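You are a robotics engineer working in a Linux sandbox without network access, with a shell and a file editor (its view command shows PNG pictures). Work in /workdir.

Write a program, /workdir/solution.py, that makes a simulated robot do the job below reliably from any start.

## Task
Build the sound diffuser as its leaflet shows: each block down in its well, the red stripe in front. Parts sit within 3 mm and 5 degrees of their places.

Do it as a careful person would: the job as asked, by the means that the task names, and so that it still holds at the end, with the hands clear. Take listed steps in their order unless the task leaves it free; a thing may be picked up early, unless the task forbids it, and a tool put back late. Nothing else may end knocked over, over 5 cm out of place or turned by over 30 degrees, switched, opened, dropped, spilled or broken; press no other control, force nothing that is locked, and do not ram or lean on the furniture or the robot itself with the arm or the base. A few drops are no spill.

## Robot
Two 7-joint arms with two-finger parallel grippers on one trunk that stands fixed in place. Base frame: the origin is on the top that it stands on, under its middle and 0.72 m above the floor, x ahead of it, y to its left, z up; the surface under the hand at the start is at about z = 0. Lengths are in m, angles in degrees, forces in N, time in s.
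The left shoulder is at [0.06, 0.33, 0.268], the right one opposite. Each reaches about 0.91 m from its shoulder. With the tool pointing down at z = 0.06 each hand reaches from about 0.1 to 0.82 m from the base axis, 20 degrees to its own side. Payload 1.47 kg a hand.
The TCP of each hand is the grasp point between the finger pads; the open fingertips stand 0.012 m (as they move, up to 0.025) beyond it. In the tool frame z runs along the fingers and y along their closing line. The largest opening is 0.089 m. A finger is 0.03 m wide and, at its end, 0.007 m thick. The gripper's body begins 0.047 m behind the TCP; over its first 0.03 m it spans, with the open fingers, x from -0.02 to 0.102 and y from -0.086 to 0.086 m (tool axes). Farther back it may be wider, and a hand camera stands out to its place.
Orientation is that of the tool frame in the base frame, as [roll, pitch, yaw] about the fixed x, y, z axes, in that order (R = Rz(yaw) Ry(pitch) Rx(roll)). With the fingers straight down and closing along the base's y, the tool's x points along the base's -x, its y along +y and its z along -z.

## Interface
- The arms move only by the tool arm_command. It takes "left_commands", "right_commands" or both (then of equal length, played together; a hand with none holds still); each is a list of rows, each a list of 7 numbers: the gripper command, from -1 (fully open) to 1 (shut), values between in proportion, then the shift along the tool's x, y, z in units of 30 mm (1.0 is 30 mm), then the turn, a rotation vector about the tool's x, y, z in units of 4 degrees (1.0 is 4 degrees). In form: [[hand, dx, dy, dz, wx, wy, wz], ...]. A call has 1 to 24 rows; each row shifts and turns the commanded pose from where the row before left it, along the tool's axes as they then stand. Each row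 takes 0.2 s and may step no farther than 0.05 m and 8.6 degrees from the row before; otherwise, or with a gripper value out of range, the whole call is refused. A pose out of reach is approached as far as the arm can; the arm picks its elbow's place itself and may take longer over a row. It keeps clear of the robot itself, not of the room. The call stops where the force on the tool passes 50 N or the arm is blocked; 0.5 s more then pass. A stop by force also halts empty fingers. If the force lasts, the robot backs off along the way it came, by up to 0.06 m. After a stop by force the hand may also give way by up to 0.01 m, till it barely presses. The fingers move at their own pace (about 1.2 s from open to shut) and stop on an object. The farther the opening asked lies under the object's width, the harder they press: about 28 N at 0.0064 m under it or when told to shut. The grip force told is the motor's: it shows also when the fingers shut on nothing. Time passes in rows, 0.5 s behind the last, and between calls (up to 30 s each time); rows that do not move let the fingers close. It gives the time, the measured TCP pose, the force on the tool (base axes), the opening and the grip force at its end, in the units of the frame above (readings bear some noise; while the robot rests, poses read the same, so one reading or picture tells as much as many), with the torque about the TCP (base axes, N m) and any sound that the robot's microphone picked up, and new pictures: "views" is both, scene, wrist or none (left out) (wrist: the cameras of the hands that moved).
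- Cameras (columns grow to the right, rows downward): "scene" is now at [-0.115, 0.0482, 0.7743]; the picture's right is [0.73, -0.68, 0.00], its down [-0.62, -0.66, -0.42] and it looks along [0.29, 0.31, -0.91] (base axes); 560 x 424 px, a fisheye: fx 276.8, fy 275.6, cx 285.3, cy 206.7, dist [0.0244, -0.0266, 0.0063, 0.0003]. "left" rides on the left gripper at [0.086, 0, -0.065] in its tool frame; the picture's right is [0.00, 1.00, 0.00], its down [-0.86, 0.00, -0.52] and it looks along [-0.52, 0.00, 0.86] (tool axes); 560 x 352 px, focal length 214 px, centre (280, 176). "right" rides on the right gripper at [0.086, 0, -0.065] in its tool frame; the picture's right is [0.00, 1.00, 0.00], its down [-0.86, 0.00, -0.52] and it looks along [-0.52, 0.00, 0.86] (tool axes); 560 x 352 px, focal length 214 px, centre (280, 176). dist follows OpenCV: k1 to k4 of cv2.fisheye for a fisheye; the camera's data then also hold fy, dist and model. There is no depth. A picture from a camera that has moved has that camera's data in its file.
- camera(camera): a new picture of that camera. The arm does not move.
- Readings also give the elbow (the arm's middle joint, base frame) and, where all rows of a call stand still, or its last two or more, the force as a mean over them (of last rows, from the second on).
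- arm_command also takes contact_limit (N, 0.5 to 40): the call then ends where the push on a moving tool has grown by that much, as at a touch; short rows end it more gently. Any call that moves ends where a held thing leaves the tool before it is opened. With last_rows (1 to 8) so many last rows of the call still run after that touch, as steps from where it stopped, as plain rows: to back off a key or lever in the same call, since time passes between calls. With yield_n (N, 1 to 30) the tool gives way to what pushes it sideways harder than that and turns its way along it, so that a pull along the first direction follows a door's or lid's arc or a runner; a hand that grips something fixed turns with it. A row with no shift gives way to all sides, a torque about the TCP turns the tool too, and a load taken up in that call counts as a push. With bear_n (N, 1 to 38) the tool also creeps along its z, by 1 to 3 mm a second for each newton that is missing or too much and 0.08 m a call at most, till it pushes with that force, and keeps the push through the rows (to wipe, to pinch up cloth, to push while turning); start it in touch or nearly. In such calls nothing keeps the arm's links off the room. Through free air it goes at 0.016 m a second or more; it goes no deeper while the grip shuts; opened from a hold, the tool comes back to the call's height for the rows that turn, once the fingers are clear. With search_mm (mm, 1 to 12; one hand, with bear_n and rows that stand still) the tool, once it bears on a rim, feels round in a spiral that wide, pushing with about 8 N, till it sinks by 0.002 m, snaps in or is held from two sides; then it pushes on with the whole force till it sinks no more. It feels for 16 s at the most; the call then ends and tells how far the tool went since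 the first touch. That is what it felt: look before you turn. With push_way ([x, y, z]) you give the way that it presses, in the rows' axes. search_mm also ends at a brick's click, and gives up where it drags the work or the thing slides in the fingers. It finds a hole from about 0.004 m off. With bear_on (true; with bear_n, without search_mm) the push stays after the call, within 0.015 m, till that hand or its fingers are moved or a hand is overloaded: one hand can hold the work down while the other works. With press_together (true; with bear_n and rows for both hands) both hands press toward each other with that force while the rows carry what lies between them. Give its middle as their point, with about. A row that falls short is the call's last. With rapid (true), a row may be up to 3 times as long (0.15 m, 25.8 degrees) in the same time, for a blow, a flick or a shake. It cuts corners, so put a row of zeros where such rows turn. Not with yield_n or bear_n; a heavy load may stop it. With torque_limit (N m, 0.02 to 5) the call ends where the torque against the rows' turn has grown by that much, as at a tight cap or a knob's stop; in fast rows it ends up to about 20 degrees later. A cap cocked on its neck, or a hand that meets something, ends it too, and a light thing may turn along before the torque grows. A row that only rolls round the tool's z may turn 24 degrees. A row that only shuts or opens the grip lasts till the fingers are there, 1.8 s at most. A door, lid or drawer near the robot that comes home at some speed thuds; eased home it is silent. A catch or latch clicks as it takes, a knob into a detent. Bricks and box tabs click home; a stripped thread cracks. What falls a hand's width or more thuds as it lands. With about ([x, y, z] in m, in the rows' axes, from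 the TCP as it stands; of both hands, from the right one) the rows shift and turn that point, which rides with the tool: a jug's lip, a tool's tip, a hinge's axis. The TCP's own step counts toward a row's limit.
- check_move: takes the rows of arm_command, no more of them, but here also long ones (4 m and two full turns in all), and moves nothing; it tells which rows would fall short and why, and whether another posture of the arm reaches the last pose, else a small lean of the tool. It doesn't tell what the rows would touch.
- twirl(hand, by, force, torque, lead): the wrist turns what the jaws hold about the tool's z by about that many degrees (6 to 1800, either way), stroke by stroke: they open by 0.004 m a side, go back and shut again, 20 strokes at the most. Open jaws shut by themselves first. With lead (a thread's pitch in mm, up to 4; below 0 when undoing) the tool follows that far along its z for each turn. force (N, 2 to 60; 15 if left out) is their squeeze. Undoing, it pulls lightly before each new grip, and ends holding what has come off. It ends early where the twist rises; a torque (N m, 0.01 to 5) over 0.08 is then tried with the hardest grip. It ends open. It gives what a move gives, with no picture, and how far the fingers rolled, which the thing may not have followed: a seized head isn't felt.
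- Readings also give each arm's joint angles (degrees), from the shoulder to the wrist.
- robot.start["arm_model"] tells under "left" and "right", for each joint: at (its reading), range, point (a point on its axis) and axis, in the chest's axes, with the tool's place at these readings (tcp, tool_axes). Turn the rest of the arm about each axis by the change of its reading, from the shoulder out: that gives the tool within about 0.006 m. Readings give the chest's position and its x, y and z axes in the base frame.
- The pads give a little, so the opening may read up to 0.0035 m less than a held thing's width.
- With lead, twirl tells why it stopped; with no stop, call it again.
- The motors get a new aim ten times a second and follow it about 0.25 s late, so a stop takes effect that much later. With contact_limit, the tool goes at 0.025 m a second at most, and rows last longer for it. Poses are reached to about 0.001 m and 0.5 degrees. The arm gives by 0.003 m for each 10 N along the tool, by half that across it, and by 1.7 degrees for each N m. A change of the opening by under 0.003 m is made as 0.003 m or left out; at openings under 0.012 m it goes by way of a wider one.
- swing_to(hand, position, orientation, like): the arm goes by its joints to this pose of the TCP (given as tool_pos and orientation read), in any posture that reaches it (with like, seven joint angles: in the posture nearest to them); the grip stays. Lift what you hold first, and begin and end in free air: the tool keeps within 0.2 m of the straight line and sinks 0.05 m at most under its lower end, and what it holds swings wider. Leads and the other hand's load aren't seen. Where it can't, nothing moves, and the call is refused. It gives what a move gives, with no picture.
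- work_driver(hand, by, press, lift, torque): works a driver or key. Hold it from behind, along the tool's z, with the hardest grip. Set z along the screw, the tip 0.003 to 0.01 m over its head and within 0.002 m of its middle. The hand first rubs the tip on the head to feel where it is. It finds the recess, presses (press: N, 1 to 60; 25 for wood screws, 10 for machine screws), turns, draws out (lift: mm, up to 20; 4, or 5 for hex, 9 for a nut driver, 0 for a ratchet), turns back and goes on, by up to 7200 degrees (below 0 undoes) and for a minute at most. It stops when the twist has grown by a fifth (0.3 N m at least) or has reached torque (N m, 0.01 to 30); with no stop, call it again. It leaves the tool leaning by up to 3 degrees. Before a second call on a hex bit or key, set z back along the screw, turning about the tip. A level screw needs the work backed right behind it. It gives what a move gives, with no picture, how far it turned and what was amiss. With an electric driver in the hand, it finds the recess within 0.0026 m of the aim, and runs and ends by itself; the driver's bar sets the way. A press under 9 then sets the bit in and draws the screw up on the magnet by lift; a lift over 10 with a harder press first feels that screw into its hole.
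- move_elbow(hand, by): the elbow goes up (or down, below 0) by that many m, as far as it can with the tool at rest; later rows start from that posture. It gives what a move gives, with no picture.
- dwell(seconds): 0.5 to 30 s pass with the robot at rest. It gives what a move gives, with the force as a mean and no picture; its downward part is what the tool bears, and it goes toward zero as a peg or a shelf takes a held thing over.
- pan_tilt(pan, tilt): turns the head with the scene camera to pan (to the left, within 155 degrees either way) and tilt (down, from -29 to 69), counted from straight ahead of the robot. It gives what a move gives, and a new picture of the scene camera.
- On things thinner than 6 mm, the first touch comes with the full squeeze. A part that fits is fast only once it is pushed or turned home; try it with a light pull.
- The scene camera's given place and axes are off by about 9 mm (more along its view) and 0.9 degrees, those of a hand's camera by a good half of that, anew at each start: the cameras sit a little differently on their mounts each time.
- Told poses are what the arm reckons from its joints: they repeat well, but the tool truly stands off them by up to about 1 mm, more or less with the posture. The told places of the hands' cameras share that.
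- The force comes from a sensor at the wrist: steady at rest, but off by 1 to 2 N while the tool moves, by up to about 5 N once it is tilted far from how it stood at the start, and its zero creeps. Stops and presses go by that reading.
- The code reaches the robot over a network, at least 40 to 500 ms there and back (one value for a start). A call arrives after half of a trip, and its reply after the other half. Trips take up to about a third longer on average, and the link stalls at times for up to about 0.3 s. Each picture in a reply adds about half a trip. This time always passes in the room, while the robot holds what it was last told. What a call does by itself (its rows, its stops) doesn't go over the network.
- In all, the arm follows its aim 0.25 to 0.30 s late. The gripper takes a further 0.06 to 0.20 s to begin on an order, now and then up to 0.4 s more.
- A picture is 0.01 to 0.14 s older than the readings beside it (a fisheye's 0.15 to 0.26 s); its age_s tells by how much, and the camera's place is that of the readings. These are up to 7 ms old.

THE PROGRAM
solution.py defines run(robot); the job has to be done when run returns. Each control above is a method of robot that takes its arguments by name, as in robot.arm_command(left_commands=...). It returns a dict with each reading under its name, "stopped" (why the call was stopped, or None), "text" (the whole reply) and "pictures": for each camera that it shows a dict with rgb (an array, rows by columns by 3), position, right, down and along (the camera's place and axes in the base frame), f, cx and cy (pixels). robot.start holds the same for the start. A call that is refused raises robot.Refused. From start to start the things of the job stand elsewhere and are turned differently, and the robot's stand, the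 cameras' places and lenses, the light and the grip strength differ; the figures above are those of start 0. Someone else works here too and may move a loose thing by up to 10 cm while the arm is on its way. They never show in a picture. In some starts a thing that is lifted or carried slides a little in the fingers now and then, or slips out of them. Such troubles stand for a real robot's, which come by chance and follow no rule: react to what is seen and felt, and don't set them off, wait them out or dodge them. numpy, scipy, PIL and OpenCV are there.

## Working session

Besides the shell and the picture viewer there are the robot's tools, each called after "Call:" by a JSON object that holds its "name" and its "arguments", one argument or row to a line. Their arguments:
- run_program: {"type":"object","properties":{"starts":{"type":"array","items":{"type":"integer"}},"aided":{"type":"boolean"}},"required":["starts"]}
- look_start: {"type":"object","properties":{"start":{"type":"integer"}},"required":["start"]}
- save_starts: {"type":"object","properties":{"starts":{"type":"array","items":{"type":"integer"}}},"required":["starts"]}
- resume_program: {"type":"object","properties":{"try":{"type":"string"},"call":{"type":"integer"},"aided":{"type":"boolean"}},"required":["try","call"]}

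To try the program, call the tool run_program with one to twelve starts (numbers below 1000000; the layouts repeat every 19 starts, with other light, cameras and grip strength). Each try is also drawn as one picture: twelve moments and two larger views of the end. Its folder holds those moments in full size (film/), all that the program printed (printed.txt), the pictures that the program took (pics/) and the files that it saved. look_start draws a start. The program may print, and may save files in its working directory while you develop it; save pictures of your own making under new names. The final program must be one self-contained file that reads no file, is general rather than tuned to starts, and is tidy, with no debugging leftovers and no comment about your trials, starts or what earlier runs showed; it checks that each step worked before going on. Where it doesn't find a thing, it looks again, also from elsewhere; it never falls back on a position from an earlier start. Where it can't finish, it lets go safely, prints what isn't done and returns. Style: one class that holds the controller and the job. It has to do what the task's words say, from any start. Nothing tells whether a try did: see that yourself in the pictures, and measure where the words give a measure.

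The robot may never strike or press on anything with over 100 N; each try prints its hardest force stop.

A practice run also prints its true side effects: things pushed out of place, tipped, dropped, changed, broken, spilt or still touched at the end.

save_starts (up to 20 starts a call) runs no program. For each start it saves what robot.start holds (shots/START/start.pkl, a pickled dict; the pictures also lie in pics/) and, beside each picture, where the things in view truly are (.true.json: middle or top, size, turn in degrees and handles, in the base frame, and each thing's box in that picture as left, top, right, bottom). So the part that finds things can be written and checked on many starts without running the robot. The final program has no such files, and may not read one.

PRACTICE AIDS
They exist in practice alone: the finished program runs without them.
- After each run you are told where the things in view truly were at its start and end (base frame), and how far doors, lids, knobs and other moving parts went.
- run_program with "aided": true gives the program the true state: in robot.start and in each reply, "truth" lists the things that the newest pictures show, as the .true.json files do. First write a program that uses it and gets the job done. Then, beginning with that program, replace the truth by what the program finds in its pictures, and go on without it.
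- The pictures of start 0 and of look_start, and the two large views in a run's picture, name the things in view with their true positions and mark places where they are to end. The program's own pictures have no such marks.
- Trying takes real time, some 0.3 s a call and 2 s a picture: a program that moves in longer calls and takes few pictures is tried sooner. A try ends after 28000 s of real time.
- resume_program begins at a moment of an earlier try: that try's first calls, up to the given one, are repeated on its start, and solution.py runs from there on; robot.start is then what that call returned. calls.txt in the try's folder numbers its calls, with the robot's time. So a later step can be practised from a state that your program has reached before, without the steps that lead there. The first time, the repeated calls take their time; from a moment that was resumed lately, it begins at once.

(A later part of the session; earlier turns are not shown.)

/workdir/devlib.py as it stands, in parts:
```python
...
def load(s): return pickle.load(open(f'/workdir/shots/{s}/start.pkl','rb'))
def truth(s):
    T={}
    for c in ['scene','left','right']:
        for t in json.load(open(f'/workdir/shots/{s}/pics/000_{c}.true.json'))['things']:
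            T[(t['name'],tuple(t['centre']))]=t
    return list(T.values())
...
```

View /workdir/tmp/a.png

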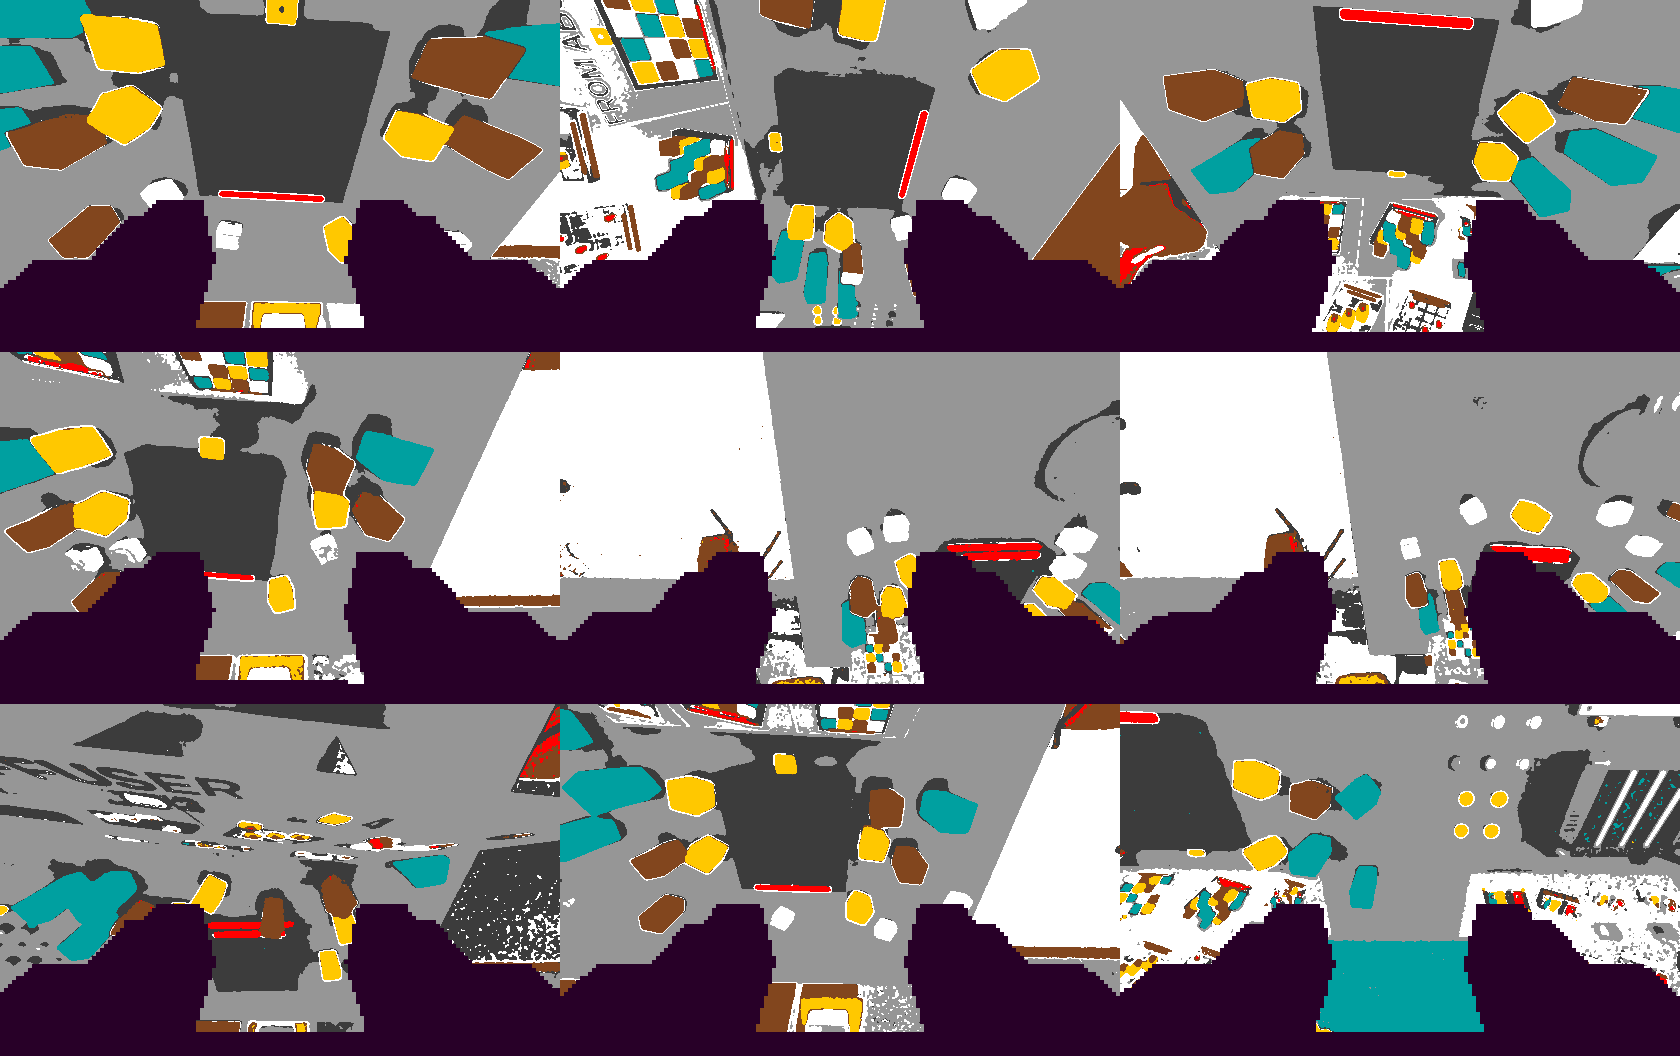

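```bash
cd /workdir; ls; ls src; cat src/p1_head.py
```

```text
base_dev.py
colstat.py
devlib.py
devview.py
fit0.py
fit1.py
kin_dev.py
main.py
pics
runs
shots
solution.py
src
start0
t1.py
tmp
tools_mont.py
zoom.py
p1_head.py
p2_init.py
p3_see.py
"""Build the sound diffuser: read the leaflet's plan, then seat the blocks, lowest colour first.

One arm does the job with its hand camera. Board, leaflet and blocks are kept as boxes that are
fitted to the edges in the pictures, and every move is checked against those boxes.
Poses are 4 x 4 matrices in the base frame; lengths are in m and angles in radians.
"""
import itertools
from types import SimpleNamespace as Record

import cv2
import numpy as np
from numpy.linalg import inv, norm
from scipy import ndimage
from scipy.spatial.transform import Rotation

# Pixel classes. The block colours stand in the order of the leaflet's steps.
UNKNOWN, TABLE, DARK, RED, WHITE, YELLOW, BROWN, TEAL = range(8)
NAMES = {WHITE: "white", YELLOW: "yellow", BROWN: "brown", TEAL: "teal"}
HEIGHTS = {WHITE: 0.030, YELLOW: 0.052, BROWN: 0.074, TEAL: 0.096}
WIDTH = 0.040
BEVEL = 0.0003                  # how far a block's outline lies inside its sharp box

# The board's frame: origin on the table under its middle, x to the right, y away from the stripe.
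BOARD_HALF, RIM, FLOOR = 0.1, 0.038, 0.026
PITCH, WELL_HALF, WALL_TOP = 0.044, 0.0205, 0.037
STRIPE_HALF, STRIPE_Y = 0.07, (-0.099, -0.091)
WELLS = list(itertools.product(range(4), repeat=2))         # (column, row), row 0 at the stripe

# The leaflet's frame: origin under the middle of its lower edge, x to the right, y to its back.
SHEET_WIDTH, SHEET_HEIGHT, SHEET_FOOT, SHEET_LEAN = 0.42, 0.297, 0.005, np.radians(30)
PLAN_MIDDLE, PLAN_HALF = np.array([0.1255, 0.057]), 0.046    # the view from above, on the sheet

FULL_OPENING = 0.089
SURVEY_HEIGHT = 0.31            # the fingertips pass over the leaflets at this height
SQUARE = np.array([[-1, -1], [1, -1], [1, 1], [-1, 1]])
UP = np.array([0.0, 0.0, 1.0])
DOWNWARD = np.diag([1.0, -1.0, -1.0, 1.0])

# How far a fit may shift and turn a thing, along and about x, y and z.
ON_TABLE = np.array([0.02, 0.02, 1e-6, 1e-6, 1e-6, 0.5])
ANY_WAY = np.array([0.02, 0.02, 0.02, 0.5, 0.5, 0.5])
IN_HAND = np.array([0.01, 0.001, 0.01, 0.005, 0.3, 0.005])
ON_MOUNT = np.array([0.005, 0.005, 0.008, 0.012, 0.012, 0.012])


def make_pose(position=(0, 0, 0), rotvec=(0, 0, 0)):
    pose = np.eye(4)
    pose[:3, :3] = Rotation.from_rotvec(np.array(rotvec, float)).as_matrix()
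    pose[:3, 3] = position
    return pose


def shifted(pose, shift):
    return make_pose(shift) @ pose


def apply(pose, points):
    return np.asarray(points) @ pose[:3, :3].T + pose[:3, 3]


def unit(vectors):
    return vectors / np.maximum(norm(vectors, axis=-1, keepdims=True), 1e-12)


def wrap(angle):
    return (angle + np.pi) % (2 * np.pi) - np.pi


def yaw_of(pose):
    return np.arctan2(pose[1, 0], pose[0, 0])


def rotvec_of(pose):
    return Rotation.from_matrix(pose[:3, :3]).as_rotvec()


def difference(first, second):
    """Distance and angle between two poses."""
    step = inv(first) @ second
    return norm(step[:3, 3]), norm(rotvec_of(step))


def make_box(pose, half):
    return Record(pose=pose, half=np.array(half, float))


def make_block(colour, pose):
    """A block; well names the well that it is seated in, if any."""
    return Record(pose=pose, half=np.array([WIDTH, WIDTH, HEIGHTS[colour]]) / 2, colour=colour, well=None)


def height_span(box):
    reach = np.abs(box.pose[2, :3]) @ box.half
    return box.pose[2, 3] - reach, box.pose[2, 3] + reach


def stack(boxes):
    return np.array([box.pose for box in boxes]), np.array([box.half for box in boxes])


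def box_gaps(poses, halves, boxes):
    """Gap from each given box to each of boxes along the best separating axis; below 0 they overlap."""
    others, other_halves = stack(boxes)
    turn = np.einsum("nji,mjk->nmik", poses[:, :3, :3], others[:, :3, :3])
    offset = np.einsum("nji,nmj->nmi", poses[:, :3, :3], others[None, :, :3, 3] - poses[:, None, :3, 3])
    own, theirs = np.broadcast_to(np.eye(3), turn.shape), turn.swapaxes(2, 3)
    crossed = np.cross(own[:, :, :, None], theirs[:, :, None]).reshape(*turn.shape[:2], 9, 3)
    axes = unit(np.concatenate([own, theirs, crossed + 1e-9 * UP], axis=2))
    gaps = (np.abs(axes @ offset[..., None]) - np.abs(axes) @ halves[:, None, :, None]
            - np.abs(axes @ turn) @ other_halves[None, :, :, None])
    return gaps[..., 0].max(axis=2)


def point_gaps(points, boxes):
    """Distance from each point to each box."""
    poses, halves = stack(boxes)
    local = np.einsum("mji,nmj->nmi", poses[:, :3, :3], points[:, None] - poses[None, :, :3, 3])
    return norm(np.maximum(np.abs(local) - halves, 0), axis=2)


def first_hit(origin, rays, boxes, grow=0.0):
    """Where each ray first enters one of the boxes, in units of its own length; inf if nowhere."""
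    if not boxes:
        return np.full(len(rays), np.inf)
    poses, halves = stack(boxes)
    start = np.einsum("mji,mj->mi", poses[:, :3, :3], origin - poses[:, :3, 3])[:, None]
    slope = 1 / (rays @ poses[:, :3, :3] + 1e-12)
    middle, spread = -start * slope, (halves[:, None] + grow) * np.abs(slope)
    enter, leave = (middle - spread).max(axis=2), (middle + spread).min(axis=2)
    return np.where((enter < leave) & (enter > 0), enter, np.inf).min(axis=0)


def fingertip_reach(opening):
    """How far the fingertips stand beyond the TCP: the fingers swing on 55 mm links."""
    return np.sqrt(0.055 ** 2 - (opening / 2 - 0.009) ** 2) - 0.030


def hand_shape(opening):
    """The gripper as boxes in the tool frame: fingers, knuckles, body, wrist and, last, the camera."""
    tip, pad = fingertip_reach(opening), opening / 2
    spans = []
    for side in (-1, 1):
        for thickness, front, back in ((0.010, 0.0, 0.012), (0.017, 0.012, 0.034), (0.036, 0.034, 0.07)):
            spans.append([(-0.016, 0.016), sorted((side * pad, side * (pad + thickness))), (tip - back, tip - front)])
    knuckles = max(pad + 0.04, 0.055)
    spans += [[(-0.02, 0.02), (-knuckles, knuckles), (-0.08, -0.045)],
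              [(-0.04, 0.04), (-0.06, 0.06), (-0.15, -0.075)],
              [(-0.05, 0.05), (-0.05, 0.05), (-0.3, -0.15)],
              [(0.03, 0.105), (-0.028, 0.028), (-0.15, -0.046)]]
    return [make_box(make_pose(span.mean(axis=1)), np.ptp(span, axis=1) / 2) for span in np.array(spans)]


def on_sheet(points):
    """Points on the leaflet's sheet (right, up) in the leaflet's frame."""
    right, up = np.moveaxis(np.asarray(points, float), -1, 0)
    return np.stack([right, up * np.sin(SHEET_LEAN), SHEET_FOOT + up * np.cos(SHEET_LEAN)], axis=-1)


def well_middle(well):
    return (np.array(well) - 1.5) * PITCH


def edge_samples(start, end, inward, count):
    """Rows of (point, direction, way to the inner side) along an edge, leaving out its ends."""
    start, end = np.array(start, float), np.array(end, float)
    points = start + np.linspace(0.12, 0.88, count)[:, None] * (end - start)
    return np.hstack([points, np.tile([*unit(end - start), *inward], (count, 1))])


def block_outline(half, eye):
    """The outline of a block as seen from eye, in the block's frame."""
    edges = []
    for along, first, second in ((0, 1, 2), (1, 0, 2), (2, 0, 1)):
        for signs in SQUARE:
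            if np.sum(signs * eye[[first, second]] > half[[first, second]]) == 1:
                middle, reach = np.zeros(3), np.eye(3)[along] * half
                middle[[first, second]] = signs * (half[[first, second]] - BEVEL)
                edges.append(edge_samples(middle - reach, middle + reach, unit(-middle), 8))
    return np.vstack(edges) if edges else np.zeros((0, 9))


def board_outline(eye):
    """The board's outer edge and the edges of its shaded well walls as seen from eye, dark side in."""
    outer, walls = [], []
    for first, second in zip(SQUARE, np.roll(SQUARE, -1, axis=0)):
        outward = np.append((first + second) / 2, 0)
        facing = eye @ outward - BOARD_HALF
        if not -0.005 < facing < 0.02:
            outer.append(edge_samples([*first * BOARD_HALF, RIM], [*second * BOARD_HALF, RIM],
                                      -UP if facing > 0 else -outward, 24))
        for well in WELLS:
            middle = well_middle(well)
            slant = (WELL_HALF + (middle - eye[:2]) @ outward[:2]) / (eye[2] - RIM)
            if slant > 0.2:
                ends = middle + first * WELL_HALF, middle + second * WELL_HALF
                walls.append(edge_samples([*ends[0], WALL_TOP], [*ends[1], WALL_TOP], -UP, 4))
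                foot = edge_samples([*ends[0], FLOOR], [*ends[1], FLOOR], UP, 4)
                at_rim = foot[:, :2] + (eye[:2] - foot[:, :2]) * (RIM - FLOOR) / (eye[2] - FLOOR)
                walls.append(foot[np.abs(at_rim - middle).max(axis=1) < WELL_HALF - 0.001])
    return np.vstack(outer), np.vstack(walls)


def polygon_outline(corners, count):
    """The edges of a flat polygon, inner side in."""
    middle = np.mean(corners, axis=0)
    return np.vstack([edge_samples(start, end, unit(middle - (start + end) / 2), count)
                      for start, end in zip(corners, np.roll(corners, -1, axis=0))])


def sample(image, pixels, interpolation=cv2.INTER_LINEAR):
    """The image's values at a two-dimensional array of (column, row) positions; 0 outside."""
    return cv2.remap(image, pixels.astype(np.float32), None, interpolation)


def chroma(rgb):
    """Logarithmic red-to-green ratio, green-to-blue ratio and brightness."""
    red, green, blue = np.moveaxis(np.log(rgb + 4), -1, 0)
    return np.stack([red - green, green - blue, green], axis=-1)


def colour_classes(tint):
    """Classes of chroma values that are given relative to the table."""
    warm, sunny, light = np.moveaxis(tint, -1, 0)
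    return np.select(
        [warm < -0.15,
         (sunny > 0.25) & (sunny > 1.2 * warm),
         (warm > 0.4) & (sunny < 0.35 * warm),
         (warm > 0.17) & (light < 0.15) & (sunny > 0.25 * warm),
         (light > 0.42) | ((warm + sunny > 0.095) & (light > -1.0)),
         light < -0.45],
        [TEAL, YELLOW, RED, BROWN, WHITE, DARK], TABLE).astype(np.uint8)


def robust_step(rows, errors, scale, offset, freedom):
    """One Gauss-Newton step for pixel errors, with outliers damped and the total offset held near 0."""
    step = np.zeros(len(freedom))
    for _ in range(3):
        weights = 1 / (1 + ((errors - rows @ step) / scale) ** 2) / scale ** 2
        step = np.linalg.solve((rows.T * weights) @ rows + np.diag(freedom ** -2.0),
                               (rows.T * weights) @ errors - offset / freedom ** 2)
    return step


def nudged(pose, step):
    """The pose shifted by step[:3] and turned about its own origin by step[3:], in base axes."""
    moved = make_pose(pose[:3, 3] + step[:3], step[3:])
    moved[:3, :3] = moved[:3, :3] @ pose[:3, :3]
    return moved
```

```bash
cd /workdir; cat src/p2_init.py src/p3_see.py
```

```text
class DiffuserBuilder:
    """The controller and the job."""

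    def __init__(self, robot):
        self.robot = robot
        self.reading = robot.start
        self.hand = None
        self.grip = -1.0
        self.mount = np.eye(4)          # the hand camera's true pose in its told one
        self.board = None
        self.leaflet = None
        self.plan = None                # well -> colour
        self.blocks = []                # all known blocks but the one in the hand
        self.held = None                # the block in the hand; its pose is in the tool frame
        self.survey_views = []

    # ------------------------------------------------------------------ pictures

    def tool_pose(self, hand=None):
        hand = hand or self.hand
        turn = Rotation.from_euler("xyz", self.reading[hand + "_orientation"], degrees=True)
        return make_pose(self.reading[hand + "_tool_pos"], turn.as_rotvec())

    def new_view(self, hand=None):
        """The hand camera's picture in the last reading, with its pixels classed."""
        hand = hand or self.hand
        picture = self.reading["pictures"][hand]
        axes = Rotation.from_matrix(np.column_stack([picture["right"], picture["down"], picture["along"]]))
        rgb = np.asarray(picture["rgb"], np.float32)
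        view = Record(told=make_pose(picture["position"], axes.as_rotvec()), f=picture["f"],
                      centre=np.array([picture["cx"], picture["cy"]]) - 0.5, tool=self.tool_pose(hand),
                      opening=self.reading[hand + "_opening"], rgb=rgb)
        self.class_pixels(view)
        return view

    def camera(self, view):
        return view.told @ self.mount

    def project(self, view, points):
        local = apply(inv(self.camera(view)), points)
        return view.centre + view.f * local[..., :2] / np.maximum(local[..., 2:], 1e-3)

    def rays(self, view, pixels):
        flat = (pixels - view.centre) / view.f
        return np.concatenate([flat, np.ones_like(flat[..., :1])], axis=-1) @ self.camera(view)[:3, :3].T

    def covered(self, view, boxes, grow):
        """The mask of the pixels in which these boxes appear."""
        height, width = view.rgb.shape[:2]
        pixels = np.moveaxis(np.mgrid[1.5:height:4, 1.5:width:4][::-1], 0, -1)
        hits = first_hit(self.camera(view)[:3, 3], self.rays(view, pixels).reshape(-1, 3), boxes, grow)
        mask = np.isfinite(hits).reshape(pixels.shape[:2]).astype(np.uint8)
        return cv2.resize(mask, (width, height), interpolation=cv2.INTER_NEAREST) > 0

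    def class_pixels(self, view):
        """Class the pixels by their colour against the grey table; hand and leaflet are left unknown."""
        own = [make_box(view.tool @ part.pose, part.half) for part in hand_shape(view.opening)[:-1]]
        hand = self.covered(view, own, 0.006)
        leaflet = self.covered(view, self.leaflet_boxes(), 0.006)
        tint = chroma(cv2.GaussianBlur(view.rgb, (0, 0), 0.8))
        ground = ~hand & ~leaflet & (tint[..., 2] > np.log(45))
        if self.board is not None:
            around = make_box(self.board, [0.4, 0.3, 0.001])
            ground &= self.covered(view, [around], 0.0) & ~self.covered(view, [self.board_box()], 0.005)
        values = tint[ground][::5] if ground.sum() > 2000 else tint[~hand][::5]
        grey = np.zeros(2)
        for radius in (0.2, 0.12, 0.08, 0.05, 0.04, 0.04):
            distance = norm(values[:, :2] - grey, axis=1)
            near = values[distance <= max(radius, np.percentile(distance, 5))]
            grey = np.median(near[:, :2], axis=0)
        tint -= np.append(grey, np.percentile(near[:, 2], 60)).astype(np.float32)
        view.all_classes = colour_classes(tint)
        view.classes = np.where(hand | leaflet, UNKNOWN, view.all_classes).astype(np.uint8)
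        view.clear = (~hand).astype(np.uint8)
        sharp = cv2.GaussianBlur(view.rgb, (0, 0), 0.5)
        view.maps = {DARK: -np.sqrt(sharp.mean(axis=2) / 64), RED: (sharp[..., 0] - sharp[..., 1]) / 128}
        view.maps.update({colour: (view.all_classes == colour).astype(np.float32) for colour in NAMES})
        view.contrast = np.dstack([view.maps[DARK], (sharp[..., :2] - sharp[..., 1:]) / 64])

    def board_box(self):
        return make_box(shifted(self.board, UP * RIM / 2), [BOARD_HALF, BOARD_HALF, RIM / 2])

    def leaflet_boxes(self):
        """The leaflet's sheet, with some thickness behind it, once it has been found."""
        if self.leaflet is None:
            return []
        sheet = make_pose(on_sheet([0, SHEET_HEIGHT / 2]), [-SHEET_LEAN, 0, 0]) @ make_pose([0, 0.003, 0])
        return [make_box(self.leaflet @ sheet, [SHEET_WIDTH / 2, 0.003, SHEET_HEIGHT / 2])]

    def in_sight(self, view, points, boxes, grow=0.0015):
        """Which points lie in the picture with none of these boxes before them."""
        eye = self.camera(view)[:3, 3]
        pixels = self.project(view, points)
        inside = np.all((pixels > 4) & (pixels < np.array(view.rgb.shape[1::-1]) - 5), axis=1)
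        return inside & (first_hit(eye, points - eye, boxes, grow) > 1)

    # ------------------------------------------------------------------ fitting shapes to edges

    def find_edges(self, view, pose, edges, kind, reach, hiders, in_hand=False):
        """Look across a thing's expected edges for the step into the class kind.

        Returns, for the edge points in sight: their place, the pixels gained per metre of their
        shift, the pixel error, and whether a step was found there.
        """
        points = apply(pose, edges[:, :3])
        pixels = self.project(view, points)
        keep = self.in_sight(view, points, hiders)
        if not in_hand and keep.any():
            keep &= sample(view.classes if kind in NAMES else view.clear, pixels[None], cv2.INTER_NEAREST)[0] > 0
        if not keep.any():
            return Record(points=np.zeros((0, 3)), gain=np.zeros((0, 3)), error=np.zeros(0), found=np.zeros(0, bool))
        points, pixels, edges = points[keep], pixels[keep], edges[keep]
        slopes = np.stack([self.project(view, points + 1e-4 * axis) - pixels for axis in np.eye(3)], axis=2) / 1e-4
        along = np.einsum("nij,nj->ni", slopes, edges[:, 3:6] @ pose[:3, :3].T)
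        inward = np.einsum("nij,nj->ni", slopes, edges[:, 6:] @ pose[:3, :3].T)
        across = unit(along[:, ::-1] * [1, -1])
        across *= np.where(np.sum(across * inward, axis=1) < 0, -1, 1)[:, None]
        offsets = np.arange(-reach - 3, reach + 3.1, 0.5)
        lines = pixels[:, None] + offsets[None, :, None] * across[:, None]

        def profile(image):
            return sum(sample(image, lines + side * unit(along)[:, None]) for side in (-1, 0, 1)) / 3

        values = profile(view.maps[kind])
        if kind in NAMES:
            step = ndimage.correlate1d(values, np.sign(np.arange(-6, 7)) / 6, axis=1, mode="nearest")
            strength = norm(ndimage.gaussian_filter1d(profile(view.contrast), 1.2, axis=1, order=1), axis=2)
            score = np.clip(step, 0, 0.6) * (strength + 0.003)
            good = step > 0.45
        else:
            score = ndimage.gaussian_filter1d(values, 1.2, axis=1, order=1, mode="nearest")
            good = score > (0.03 if kind == RED else 0.008)
        nearness = np.exp(-0.5 * (offsets / reach) ** 2) * (np.abs(offsets) <= reach)
        best = np.clip(np.argmax(score * nearness, axis=1), 1, len(offsets) - 2)
        index = np.arange(len(best))
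        before, peak, after = (score[index, best + side] for side in (-1, 0, 1))
        fraction = np.clip((after - before) / np.maximum(2 * (2 * peak - before - after), 1e-9), -1, 1)
        return Record(points=points, gain=np.einsum("ni,nij->nj", across, slopes),
                      error=offsets[best] + 0.5 * fraction, found=good[index, best])

    @staticmethod
    def agreement(matches, tolerance=1.3):
        """The share of the edge points that lie on an edge of the picture, and their number."""
        hits = np.concatenate([match.found & (np.abs(match.error) < tolerance) for match in matches])
        return hits.sum() / max(len(hits), 1), len(hits)

    @staticmethod
    def pose_rows(match, origin):
        """How the found edge points' pixels follow a shift and a turn about origin."""
        return np.hstack([match.gain, np.cross(match.points - origin, match.gain)])[match.found]

    def fit(self, pose, measure, freedom, reaches, axes=np.eye(3)):
        """Move a pose until the edges that measure(pose, reach) expects lie on those in the pictures."""
        basis, offset = np.kron(np.eye(2), axes), np.zeros(6)
        for reach in reaches:
            matches = measure(pose, reach)
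            rows = np.vstack([self.pose_rows(match, pose[:3, 3]) for match in matches]) @ basis
            errors = np.concatenate([match.error[match.found] for match in matches])
            step = robust_step(rows, errors, max(0.6, reach / 4), offset, freedom)
            pose, offset = nudged(pose, basis @ step), offset + step
        return pose

    def hiders(self, view, but=None):
        """The known things that may hide others in a view."""
        boxes = [block for block in self.blocks if block is not but] + self.leaflet_boxes()
        if self.held is not None and self.held is not but:
            boxes.append(make_box(view.tool @ self.held.pose, self.held.half + 0.004))
        return boxes

    def board_edges(self, view, pose, reach):
        """Matches for the board's outer edge, its stripe and, in a fine search, its well walls."""
        outer, walls = board_outline(apply(inv(pose), self.camera(view)[:3, 3]))
        corners = np.column_stack([SQUARE[:, 0] * STRIPE_HALF, np.repeat(STRIPE_Y, 2), np.full(4, RIM)])
        stripe = polygon_outline(corners, 12)
        parts = [(outer, DARK), (stripe[np.abs(stripe[:, 3]) > 0.5], RED), (walls, DARK)]
        return [self.find_edges(view, pose, edges, kind, reach, self.hiders(view)) for edges, kind in parts]

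    def block_edges(self, view, block, pose, reach):
        outline = block_outline(block.half, apply(inv(pose), self.camera(view)[:3, 3]))
        board = make_box(shifted(self.board_box().pose, -0.002 * UP), self.board_box().half)
        return self.find_edges(view, pose, outline, block.colour, reach, self.hiders(view, block) + [board],
                               in_hand=block is self.held)

    def fit_block(self, block, pose, views, freedom, reaches, axes=np.eye(3)):
        """The block's fitted pose, the share of its outline that agrees, and the points in sight."""
        def measure(pose, reach):
            return [self.block_edges(view, block, pose, reach) for view in views]

        pose = self.fit(pose, measure, freedom, reaches, axes)
        return (pose, *self.agreement(measure(pose, 3)))

    def fit_board(self, pose, views, reaches):
        def measure(pose, reach):
            return [match for view in views for match in self.board_edges(view, pose, reach)]

        return self.fit(pose, measure, ON_TABLE, reaches)

    def calibrate(self, views):
        """Fit the camera's place on its mount together with the board's pose."""
        offset, freedom = np.zeros(12), np.concatenate([ON_TABLE, ON_MOUNT])
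        for reach in (14, 10, 7, 5, 4, 3, 3, 2, 2):
            rows, errors = [], []
            for view in views:
                camera = self.camera(view)
                for match in self.board_edges(view, self.board, reach)[:3 if reach < 8 else 2]:
                    of_camera = -self.pose_rows(match, camera[:3, 3]) @ np.kron(np.eye(2), camera[:3, :3])
                    rows.append(np.hstack([self.pose_rows(match, self.board[:3, 3]), of_camera]))
                    errors.append(match.error[match.found])
            offset[6:] = [*self.mount[:3, 3], *rotvec_of(self.mount)]
            step = robust_step(np.vstack(rows), np.concatenate(errors), max(0.6, reach / 4), offset, freedom)
            self.board = nudged(self.board, step[:6])
            self.mount = self.mount @ make_pose(step[6:9], step[9:])
```

```bash
cd /workdir; cat devview.py devlib.py base_dev.py kin_dev.py t1.py tools_mont.py zoom.py
```

```text
import sys, pickle, json, glob, importlib, types, numpy as np, cv2
np.set_printoptions(precision=4,suppress=True,linewidth=160)
def build():
    src=''.join(open(f).read() for f in sorted(glob.glob('/workdir/src/p[0-9]*.py')))
    open('/workdir/main.py','w').write(src)
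    sys.path.insert(0,'/workdir'); import main; return main
S=build()
PAL=np.array([[40,0,40],[150,150,150],[60,60,60],[0,0,255],[255,255,255],[0,200,255],[30,70,130],[160,160,0]],np.uint8)
def mk(start): return S.DiffuserBuilder(types.SimpleNamespace(start=start))
def view_of(b,r,hand):
    b.reading=r; return b.new_view(hand)
def bgr(v): return np.ascontiguousarray(v.rgb[:,:,::-1].astype(np.uint8))
def draw_box(b,v,im,box,col=(0,255,0),k=1):
    import itertools
    C=np.array(list(itertools.product([-1,1],repeat=3))); uv=(b.project(v,S.apply(box.pose,C*box.half))+0.5)*k-0.5
    for i in range(8):
        for j in range(i):
            if np.abs(C[i]-C[j]).sum()==2 and np.abs(uv[[i,j]]).max()<5000: cv2.line(im,tuple((uv[i]*16).astype(int)),tuple((uv[j]*16).astype(int)),col,1,cv2.LINE_AA,4)
def grid(ims,cols):
    h=max(i.shape[0] for i in ims); w=max(i.shape[1] for i in ims); M=np.zeros(((len(ims)+cols-1)//cols*h,cols*w,3),np.uint8)
    for k,i in enumerate(ims): M[k//cols*h:k//cols*h+i.shape[0],k%cols*w:k%cols*w+i.shape[1]]=i
    return M
def shot(s): return pickle.load(open(f'/workdir/shots/{s}/start.pkl','rb'))
import numpy as np, cv2, pickle, json
from scipy.spatial.transform import Rotation as Rot
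def load(s): return pickle.load(open(f'/workdir/shots/{s}/start.pkl','rb'))
def truth(s):
    T={}
    for c in ['scene','left','right']:
        for t in json.load(open(f'/workdir/shots/{s}/pics/000_{c}.true.json'))['things']:
            T[(t['name'],tuple(t['centre']))]=t
    return list(T.values())
def axes(p): return np.array([p['right'],p['down'],p['along']],float)
def ray(p,uv):
    uv=np.atleast_2d(np.array(uv,float))
    x=(uv[:,0]-p['cx'])/p['f']; y=(uv[:,1]-p['cy'])/p.get('fy',p['f'])
    if p.get('model')=='fisheye':
        td=np.hypot(x,y); t=td.copy(); k=p['dist']
        for _ in range(10): t=td/(1+k[0]*t**2+k[1]*t**4+k[2]*t**6+k[3]*t**8)
        s=np.sin(t)/np.maximum(td,1e-9); d=np.stack([x*s,y*s,np.cos(t)],1)
    else: d=np.stack([x,y,np.ones_like(x)],1)
    return d@axes(p)
def onz(p,uv,z=0):
    d=ray(p,uv); return np.array(p['position'])+d*((z-p['position'][2])/d[:,2])[:,None]
def proj(p,P):
    c=(np.atleast_2d(P)-p['position'])@axes(p).T
    if p.get('model')=='fisheye':
        r=np.hypot(c[:,0],c[:,1]); t=np.arctan2(r,c[:,2]); k=p['dist']
        td=t*(1+k[0]*t**2+k[1]*t**4+k[2]*t**6+k[3]*t**8); s=td/np.maximum(r,1e-9)
        return np.stack([p['cx']+p['f']*c[:,0]*s,p['cy']+p['fy']*c[:,1]*s],1)
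    return np.stack([p['cx']+p['f']*c[:,0]/c[:,2],p['cy']+p['f']*c[:,1]/c[:,2]],1)
import numpy as np, pickle, time
from scipy.spatial.transform import Rotation as Rot
np.set_printoptions(precision=4,suppress=True,linewidth=160)
def down(yaw,tilt=0.0,roll=0.0):
    c,s=np.cos(np.radians(yaw)),np.sin(np.radians(yaw))
    R=np.array([[c,s,0],[s,-c,0],[0,0,-1.0]])
    return R@Rot.from_euler('yx',[tilt,roll],degrees=True).as_matrix()
class Dev:
    verbose=False
    def __init__(s,robot):
        s.r=robot; s.last=robot.start; s.grip={'left':-1.0,'right':-1.0}; s.log=[]
    def pose(s,h):
        return np.array(s.last[h+'_tool_pos']),Rot.from_euler('xyz',s.last[h+'_orientation'],degrees=True).as_matrix()
    def rows(s,h,p,R,step=0.045,turn=8.0,grip=None,frm=None):
        p0,R0=frm or s.pose(h); w=Rot.from_matrix(R0.T@R).as_rotvec()
        n=max(1,int(np.ceil(max(np.linalg.norm(p-p0)/step,np.degrees(np.linalg.norm(w))/turn))))
        g=s.grip[h] if grip is None else grip; out=[]
        for k in range(n):
            Rk=R0@Rot.from_rotvec(w*k/n).as_matrix()
            out.append([g]+list(Rk.T@(p-p0)/n/0.03)+list(np.degrees(w)/n/4))
        return out
    def cmd(s,h,rows,**kw):
        s.last=s.r.arm_command(**{h+'_commands':rows},**kw); s.grip[h]=rows[-1][0]; s.log.append(s.last); return s.last
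    def move(s,h,p,R,views='none',step=0.045,grip=None,hold=0,**kw):
        p=np.array(p,float); rows=s.rows(h,p,R,step=step,grip=grip); rows+=[[rows[-1][0],0,0,0,0,0,0]]*hold
        while rows:
            s.cmd(h,rows[:24],views=views if len(rows)<=24 else 'none',**kw); rows=rows[24:]
            if s.last['stopped']: break
        q,Q=s.pose(h)
        if s.verbose: print(h,"t",s.last['time_s'],'err',(q-p)*1000,np.degrees(Rot.from_matrix(Q@R.T).as_rotvec()).round(2),'j',s.last[h+'_joint angles'],'F',s.last[h+'_contact_force'],s.last['stopped'])
        return s.last
    def save(s): pickle.dump(s.log,open('log.pkl','wb'))
def spin(axis, angle):
    """Rotation matrices about one axis for an array of angles (rad)."""
    k = np.cross(np.eye(3), axis)
    angle = np.asarray(angle)[..., None, None]
    return np.eye(3) + np.sin(angle) * k + (1 - np.cos(angle)) * (k @ k)
def chain(m, q, chest):
    q=np.atleast_2d(q); n=len(q)
    R=np.tile(np.eye(3),(n,1,1)); t=np.tile(chest,(n,1)).astype(float); P=[];A=[]
    for j in range(7):
        a=np.array(m['axis'][j]); a=a/np.linalg.norm(a); p=np.array(m['point'][j])
        P.append(R@p+t); A.append(R@a)
        R=R@spin(a,np.radians(q[:,j]-m['at'][j])); t=P[-1]-R@p
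    return R@np.array(m['tcp'])+t, R@np.array(m['tool_axes']).T, np.stack(P,1), np.stack(A,1)
def ik(m,chest,p,R,q0,n=40):
    q=np.array([q0],float); lo,hi=np.array(m['range']).T
    for it in range(n):
        tp,tR,P,A=chain(m,q,chest)
        e=np.r_[p-tp[0],0.3*Rot.from_matrix(R@tR[0].T).as_rotvec(),-0.02*np.radians(q[0,2])]
        J=np.vstack([np.cross(A[0],tp[0]-P[0]).T,0.3*A[0].T,[[0,0,0.02,0,0,0,0]]])
        dq=np.degrees(np.linalg.solve(J.T@J+1e-4*np.eye(7),J.T@e)); dq*=min(1,20/np.abs(dq).max())
        q=np.clip(q+dq,lo,hi)
    return q[0],np.linalg.norm(e[:6])
from devview import *
import time
L=[r for r in pickle.load(open('runs/004_start0/log.pkl','rb')) if 'left' in r['pictures']]
b=mk(shot(0)); b.hand='left'; b.board=S.make_pose([0.499,0.364,0],[0,0,np.radians(88)])
t=time.time(); V=[view_of(b,r,'left') for r in L]; print(time.time()-t,len(V))
t=time.time(); b.calibrate(V); print(time.time()-t)
print(b.board[:3,3],np.degrees(S.yaw_of(b.board)),b.mount[:3,3],S.rotvec_of(b.mount))
for v in V:
    m=b.board_edges(v,b.board,3); p=b.fit_board(b.board,[v],(3,2,2))
    print([tuple(np.round(b.agreement([x]),2)) for x in m][0][0].round(2),[(round(float(b.agreement([x])[0]),2),len(x.error),round(float(np.median(x.error[x.found])),2) if x.found.any() else 0) for x in m],((p-b.board)[:2,3]*1000).round(2),np.degrees(S.yaw_of(p)-S.yaw_of(b.board)).round(2))
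ims=[PAL[V[i].classes] for i in (0,3,4)]
for s,h in [(5,'left'),(12,'right'),(6,'right'),(9,'left'),(17,'left'),(16,'left')]:
    c=mk(shot(s)); ims.append(PAL[c.new_view(h).classes])
cv2.imwrite('tmp/a.png',grid(ims,3))
import sys, cv2, numpy as np
def mont(files, cols, scale, out):
    ims=[cv2.imread(f) for f in files]
    h=max(i.shape[0] for i in ims); w=max(i.shape[1] for i in ims)
    rows=(len(ims)+cols-1)//cols
    M=np.zeros((rows*h,cols*w,3),np.uint8)
    for k,i in enumerate(ims):
        i=i.copy()
        cv2.putText(i,'/'.join(files[k].split('/')[1:2]+files[k].split('/')[-1:]),(3,12),0,0.4,(0,255,0),1)
        M[k//cols*h:k//cols*h+i.shape[0],k%cols*w:k%cols*w+i.shape[1]]=i
    M=cv2.resize(M,None,fx=scale,fy=scale,interpolation=cv2.INTER_CUBIC if scale>1 else cv2.INTER_AREA)
    cv2.imwrite(out,M)
if __name__=='__main__':
    mont(sys.argv[4:],int(sys.argv[2]),float(sys.argv[3]),sys.argv[1])
import sys,cv2,numpy as np
def zoom(f,x0,y0,x1,y1,k,gamma=1.0):
    a=cv2.imread(f)[y0:y1,x0:x1]; a=(255*(a/255.)**gamma).astype(np.uint8)
    return cv2.resize(a,None,fx=k,fy=k,interpolation=cv2.INTER_CUBIC)
def hcat(L):
    h=max(a.shape[0] for a in L); return np.hstack([np.pad(a,((0,h-a.shape[0]),(0,4),(0,0))) for a in L])
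def vcat(L):
    w=max(a.shape[1] for a in L); return np.vstack([np.pad(a,((0,4),(0,w-a.shape[1]),(0,0))) for a in L])
```

View /workdir/start0/pics/000_scene.png

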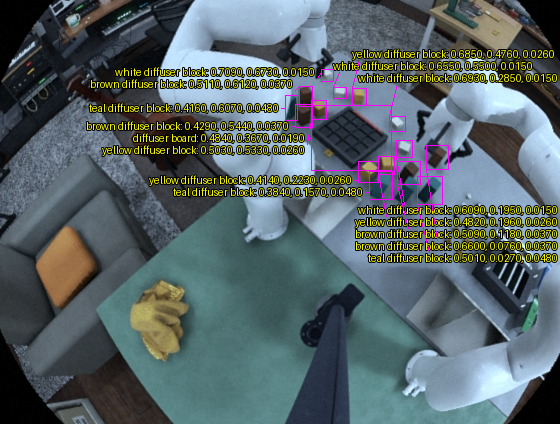

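```bash
cd /workdir; python3 -c "
from devlib import *
s=load(0)
print({k:v for k,v in s.items() if k not in('pictures','text','arm_model')})
print(s['arm_model']['left'])
print({k:(v if k!='rgb' else v.shape) for k,v in s['pictures']['left'].items()})
for t in truth(0)[:30]: print({k:v for k,v in t.items() if k!='box'})
"; ls runs; cat runs/004_start0/calls.txt | head -30
```

```text
{'stopped': None, 'time_s': 0.0, 'left_tool_pos': [0.3945, 0.5053, 0.2993], 'left_orientation': [-180.0, 0.0, -180.0], 'left_contact_force': [0.0, 0.0, 0.0], 'left_torque': [0.0, 0.0, 0.0], 'left_opening': 0.0887, 'left_grasp_force': 0.0, 'left_joint angles': [-40.6, -20.1, 11.0, 124.9, 3.9, 74.8, 148.8], 'left_elbow': [0.0271, 0.2877, 0.5611], 'right_tool_pos': [0.4538, 0.089, 0.2589], 'right_orientation': [180.0, 0.0, -179.9], 'right_contact_force': [0.0, 0.0, 0.0], 'right_torque': [0.0, 0.0, 0.0], 'right_opening': 0.0887, 'right_grasp_force': 0.1, 'right_joint angles': [43.9, 19.8, 3.5, 86.3, -1.2, 73.9, -132.5], 'right_elbow': [0.1651, -0.225, 0.5261], 'chest position': [-0.0, 0.0001, 0.2678], 'chest axes': [[1.0, 0.0, 0.0], [0.0, 1.0, 0.0], [0.0, 0.0, 1.0]], 'head pan, tilt': [46.9, 65.1]}
{'at': [-40.59, -20.11, 11.03, 124.93, 3.89, 74.85, 148.76], 'range': [[-175.0, 175.0], [-116.0, 118.0], [-175.0, 175.0], [-3.0, 181.0], [-175.0, 175.0], [-95.0, 178.0], [-175.0, 175.0]], 'point': [[0.06, 0.33, 0.0], [0.06, 0.33, 0.0], [-0.0165, 0.2644, 0.2752], [0.0268, 0.2883, 0.2929], [0.3294, 0.4657, 0.2782], [0.3294, 0.4657, 0.2782], [0.3945, 0.5052, 0.1812]], 'axis': [[0.0, 0.0, -1.0], [-0.6507, 0.7594, 0.0], [0.2611, 0.2238, -0.939], [-0.5022, 0.8622, 0.0658], [-0.8254, -0.5007, 0.2609], [-0.5186, 0.855, 0.0003], [-0.0003, -0.0006, 1.0]], 'slides': [False, False, False, False, False, False, False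], 'tcp': [0.3945, 0.5053, 0.0314], 'tool_axes': [[-1.0, 0.0, -0.0003], [0.0, 1.0, 0.0006], [0.0003, 0.0006, -1.0]]}
{'position': array([0.3084, 0.5049, 0.3642]), 'right': array([-9.e-04,  1.e+00,  4.e-04]), 'down': array([8.553e-01, 5.000e-04, 5.183e-01]), 'along': array([ 5.183e-01,  8.000e-04, -8.553e-01]), 'f': 213.8, 'cx': 280.0, 'cy': 176.0, 'age_s': 0.036, 'rgb': (352, 560, 3)}
{'name': 'diffuser board', 'centre': [0.484, 0.367, 0.019], 'size': [0.2, 0.224, 0.038], 'yaw': 87.0, 'tilt': 0, 'foot_top_z': [0.0, 0.038]}
{'name': 'white diffuser block', 'centre': [0.693, 0.285, 0.015], 'size': [0.04, 0.04, 0.03], 'yaw': 169.0, 'tilt': 0, 'foot_top_z': [0.0, 0.03]}
{'name': 'white diffuser block', 'centre': [0.655, 0.55, 0.015], 'size': [0.04, 0.04, 0.03], 'yaw': 127.0, 'tilt': 0, 'foot_top_z': [0.0, 0.03]}
{'name': 'white diffuser block', 'centre': [0.609, 0.195, 0.015], 'size': [0.04, 0.04, 0.03], 'yaw': 108.0, 'tilt': 0, 'foot_top_z': [0.0, 0.03]}
{'name': 'white diffuser block', 'centre': [0.709, 0.673, 0.015], 'size': [0.04, 0.04, 0.03], 'yaw': 85.0, 'tilt': 0, 'foot_top_z': [0.0, 0.03]}
{'name': 'yellow diffuser block', 'centre': [0.482, 0.196, 0.026], 'size': [0.04, 0.04, 0.052], 'yaw': 46.0, 'tilt': 0, 'foot_top_z': [0.0, 0.052]}
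{'name': 'yellow diffuser block', 'centre': [0.685, 0.476, 0.026], 'size': [0.04, 0.04, 0.052], 'yaw': -49.0, 'tilt': 0, 'foot_top_z': [0.0, 0.052]}
{'name': 'yellow diffuser block', 'centre': [0.414, 0.223, 0.026], 'size': [0.04, 0.04, 0.052], 'yaw': 86.0, 'tilt': 0, 'foot_top_z': [0.0, 0.052]}
{'name': 'yellow diffuser block', 'centre': [0.503, 0.533, 0.026], 'size': [0.04, 0.04, 0.052], 'yaw': 81.0, 'tilt': 0, 'foot_top_z': [0.0, 0.052]}
{'name': 'brown diffuser block', 'centre': [0.509, 0.118, 0.037], 'size': [0.04, 0.04, 0.074], 'yaw': 83.0, 'tilt': 0, 'foot_top_z': [0.0, 0.074]}
{'name': 'brown diffuser block', 'centre': [0.429, 0.544, 0.037], 'size': [0.04, 0.04, 0.074], 'yaw': 79.0, 'tilt': 0, 'foot_top_z': [0.0, 0.074]}
{'name': 'brown diffuser block', 'centre': [0.66, 0.076, 0.037], 'size': [0.04, 0.04, 0.074], 'yaw': 92.0, 'tilt': 0, 'foot_top_z': [0.0, 0.074]}
{'name': 'brown diffuser block', 'centre': [0.511, 0.612, 0.037], 'size': [0.04, 0.04, 0.074], 'yaw': 68.0, 'tilt': 0, 'foot_top_z': [0.0, 0.074]}
{'name': 'teal diffuser block', 'centre': [0.384, 0.157, 0.048], 'size': [0.04, 0.04, 0.096], 'yaw': 110.0, 'tilt': 0, 'foot_top_z': [0.0, 0.096]}
{'name': 'teal diffuser block', 'centre': [0.501, 0.027, 0.048], 'size': [0.04, 0.04, 0.096], 'yaw': 91.0, 'tilt': 0, 'foot_top_z': [0.0, 0.096]}
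{'name': 'teal diffuser block', 'centre': [0.416, 0.607, 0.048], 'size': [0.04, 0.04, 0.096], 'yaw': 100.0, 'tilt': 0, 'foot_top_z': [0.0, 0.096]}
002_start1
003_start10
004_start0
005_start0
006_start0
007_start0
008_start0
009_start0
010_start6
1 1.9 s arm_command
2 3.8 s arm_command
3 7.5 s arm_command
4 9.3 s arm_command
5 12.9 s arm_command
6 14.7 s arm_command
7 16.7 s arm_command
8 20.3 s arm_command
9 23.9 s arm_command
10 28.1 s arm_command
11 28.9 s check_move
12 29.4 s check_move
```

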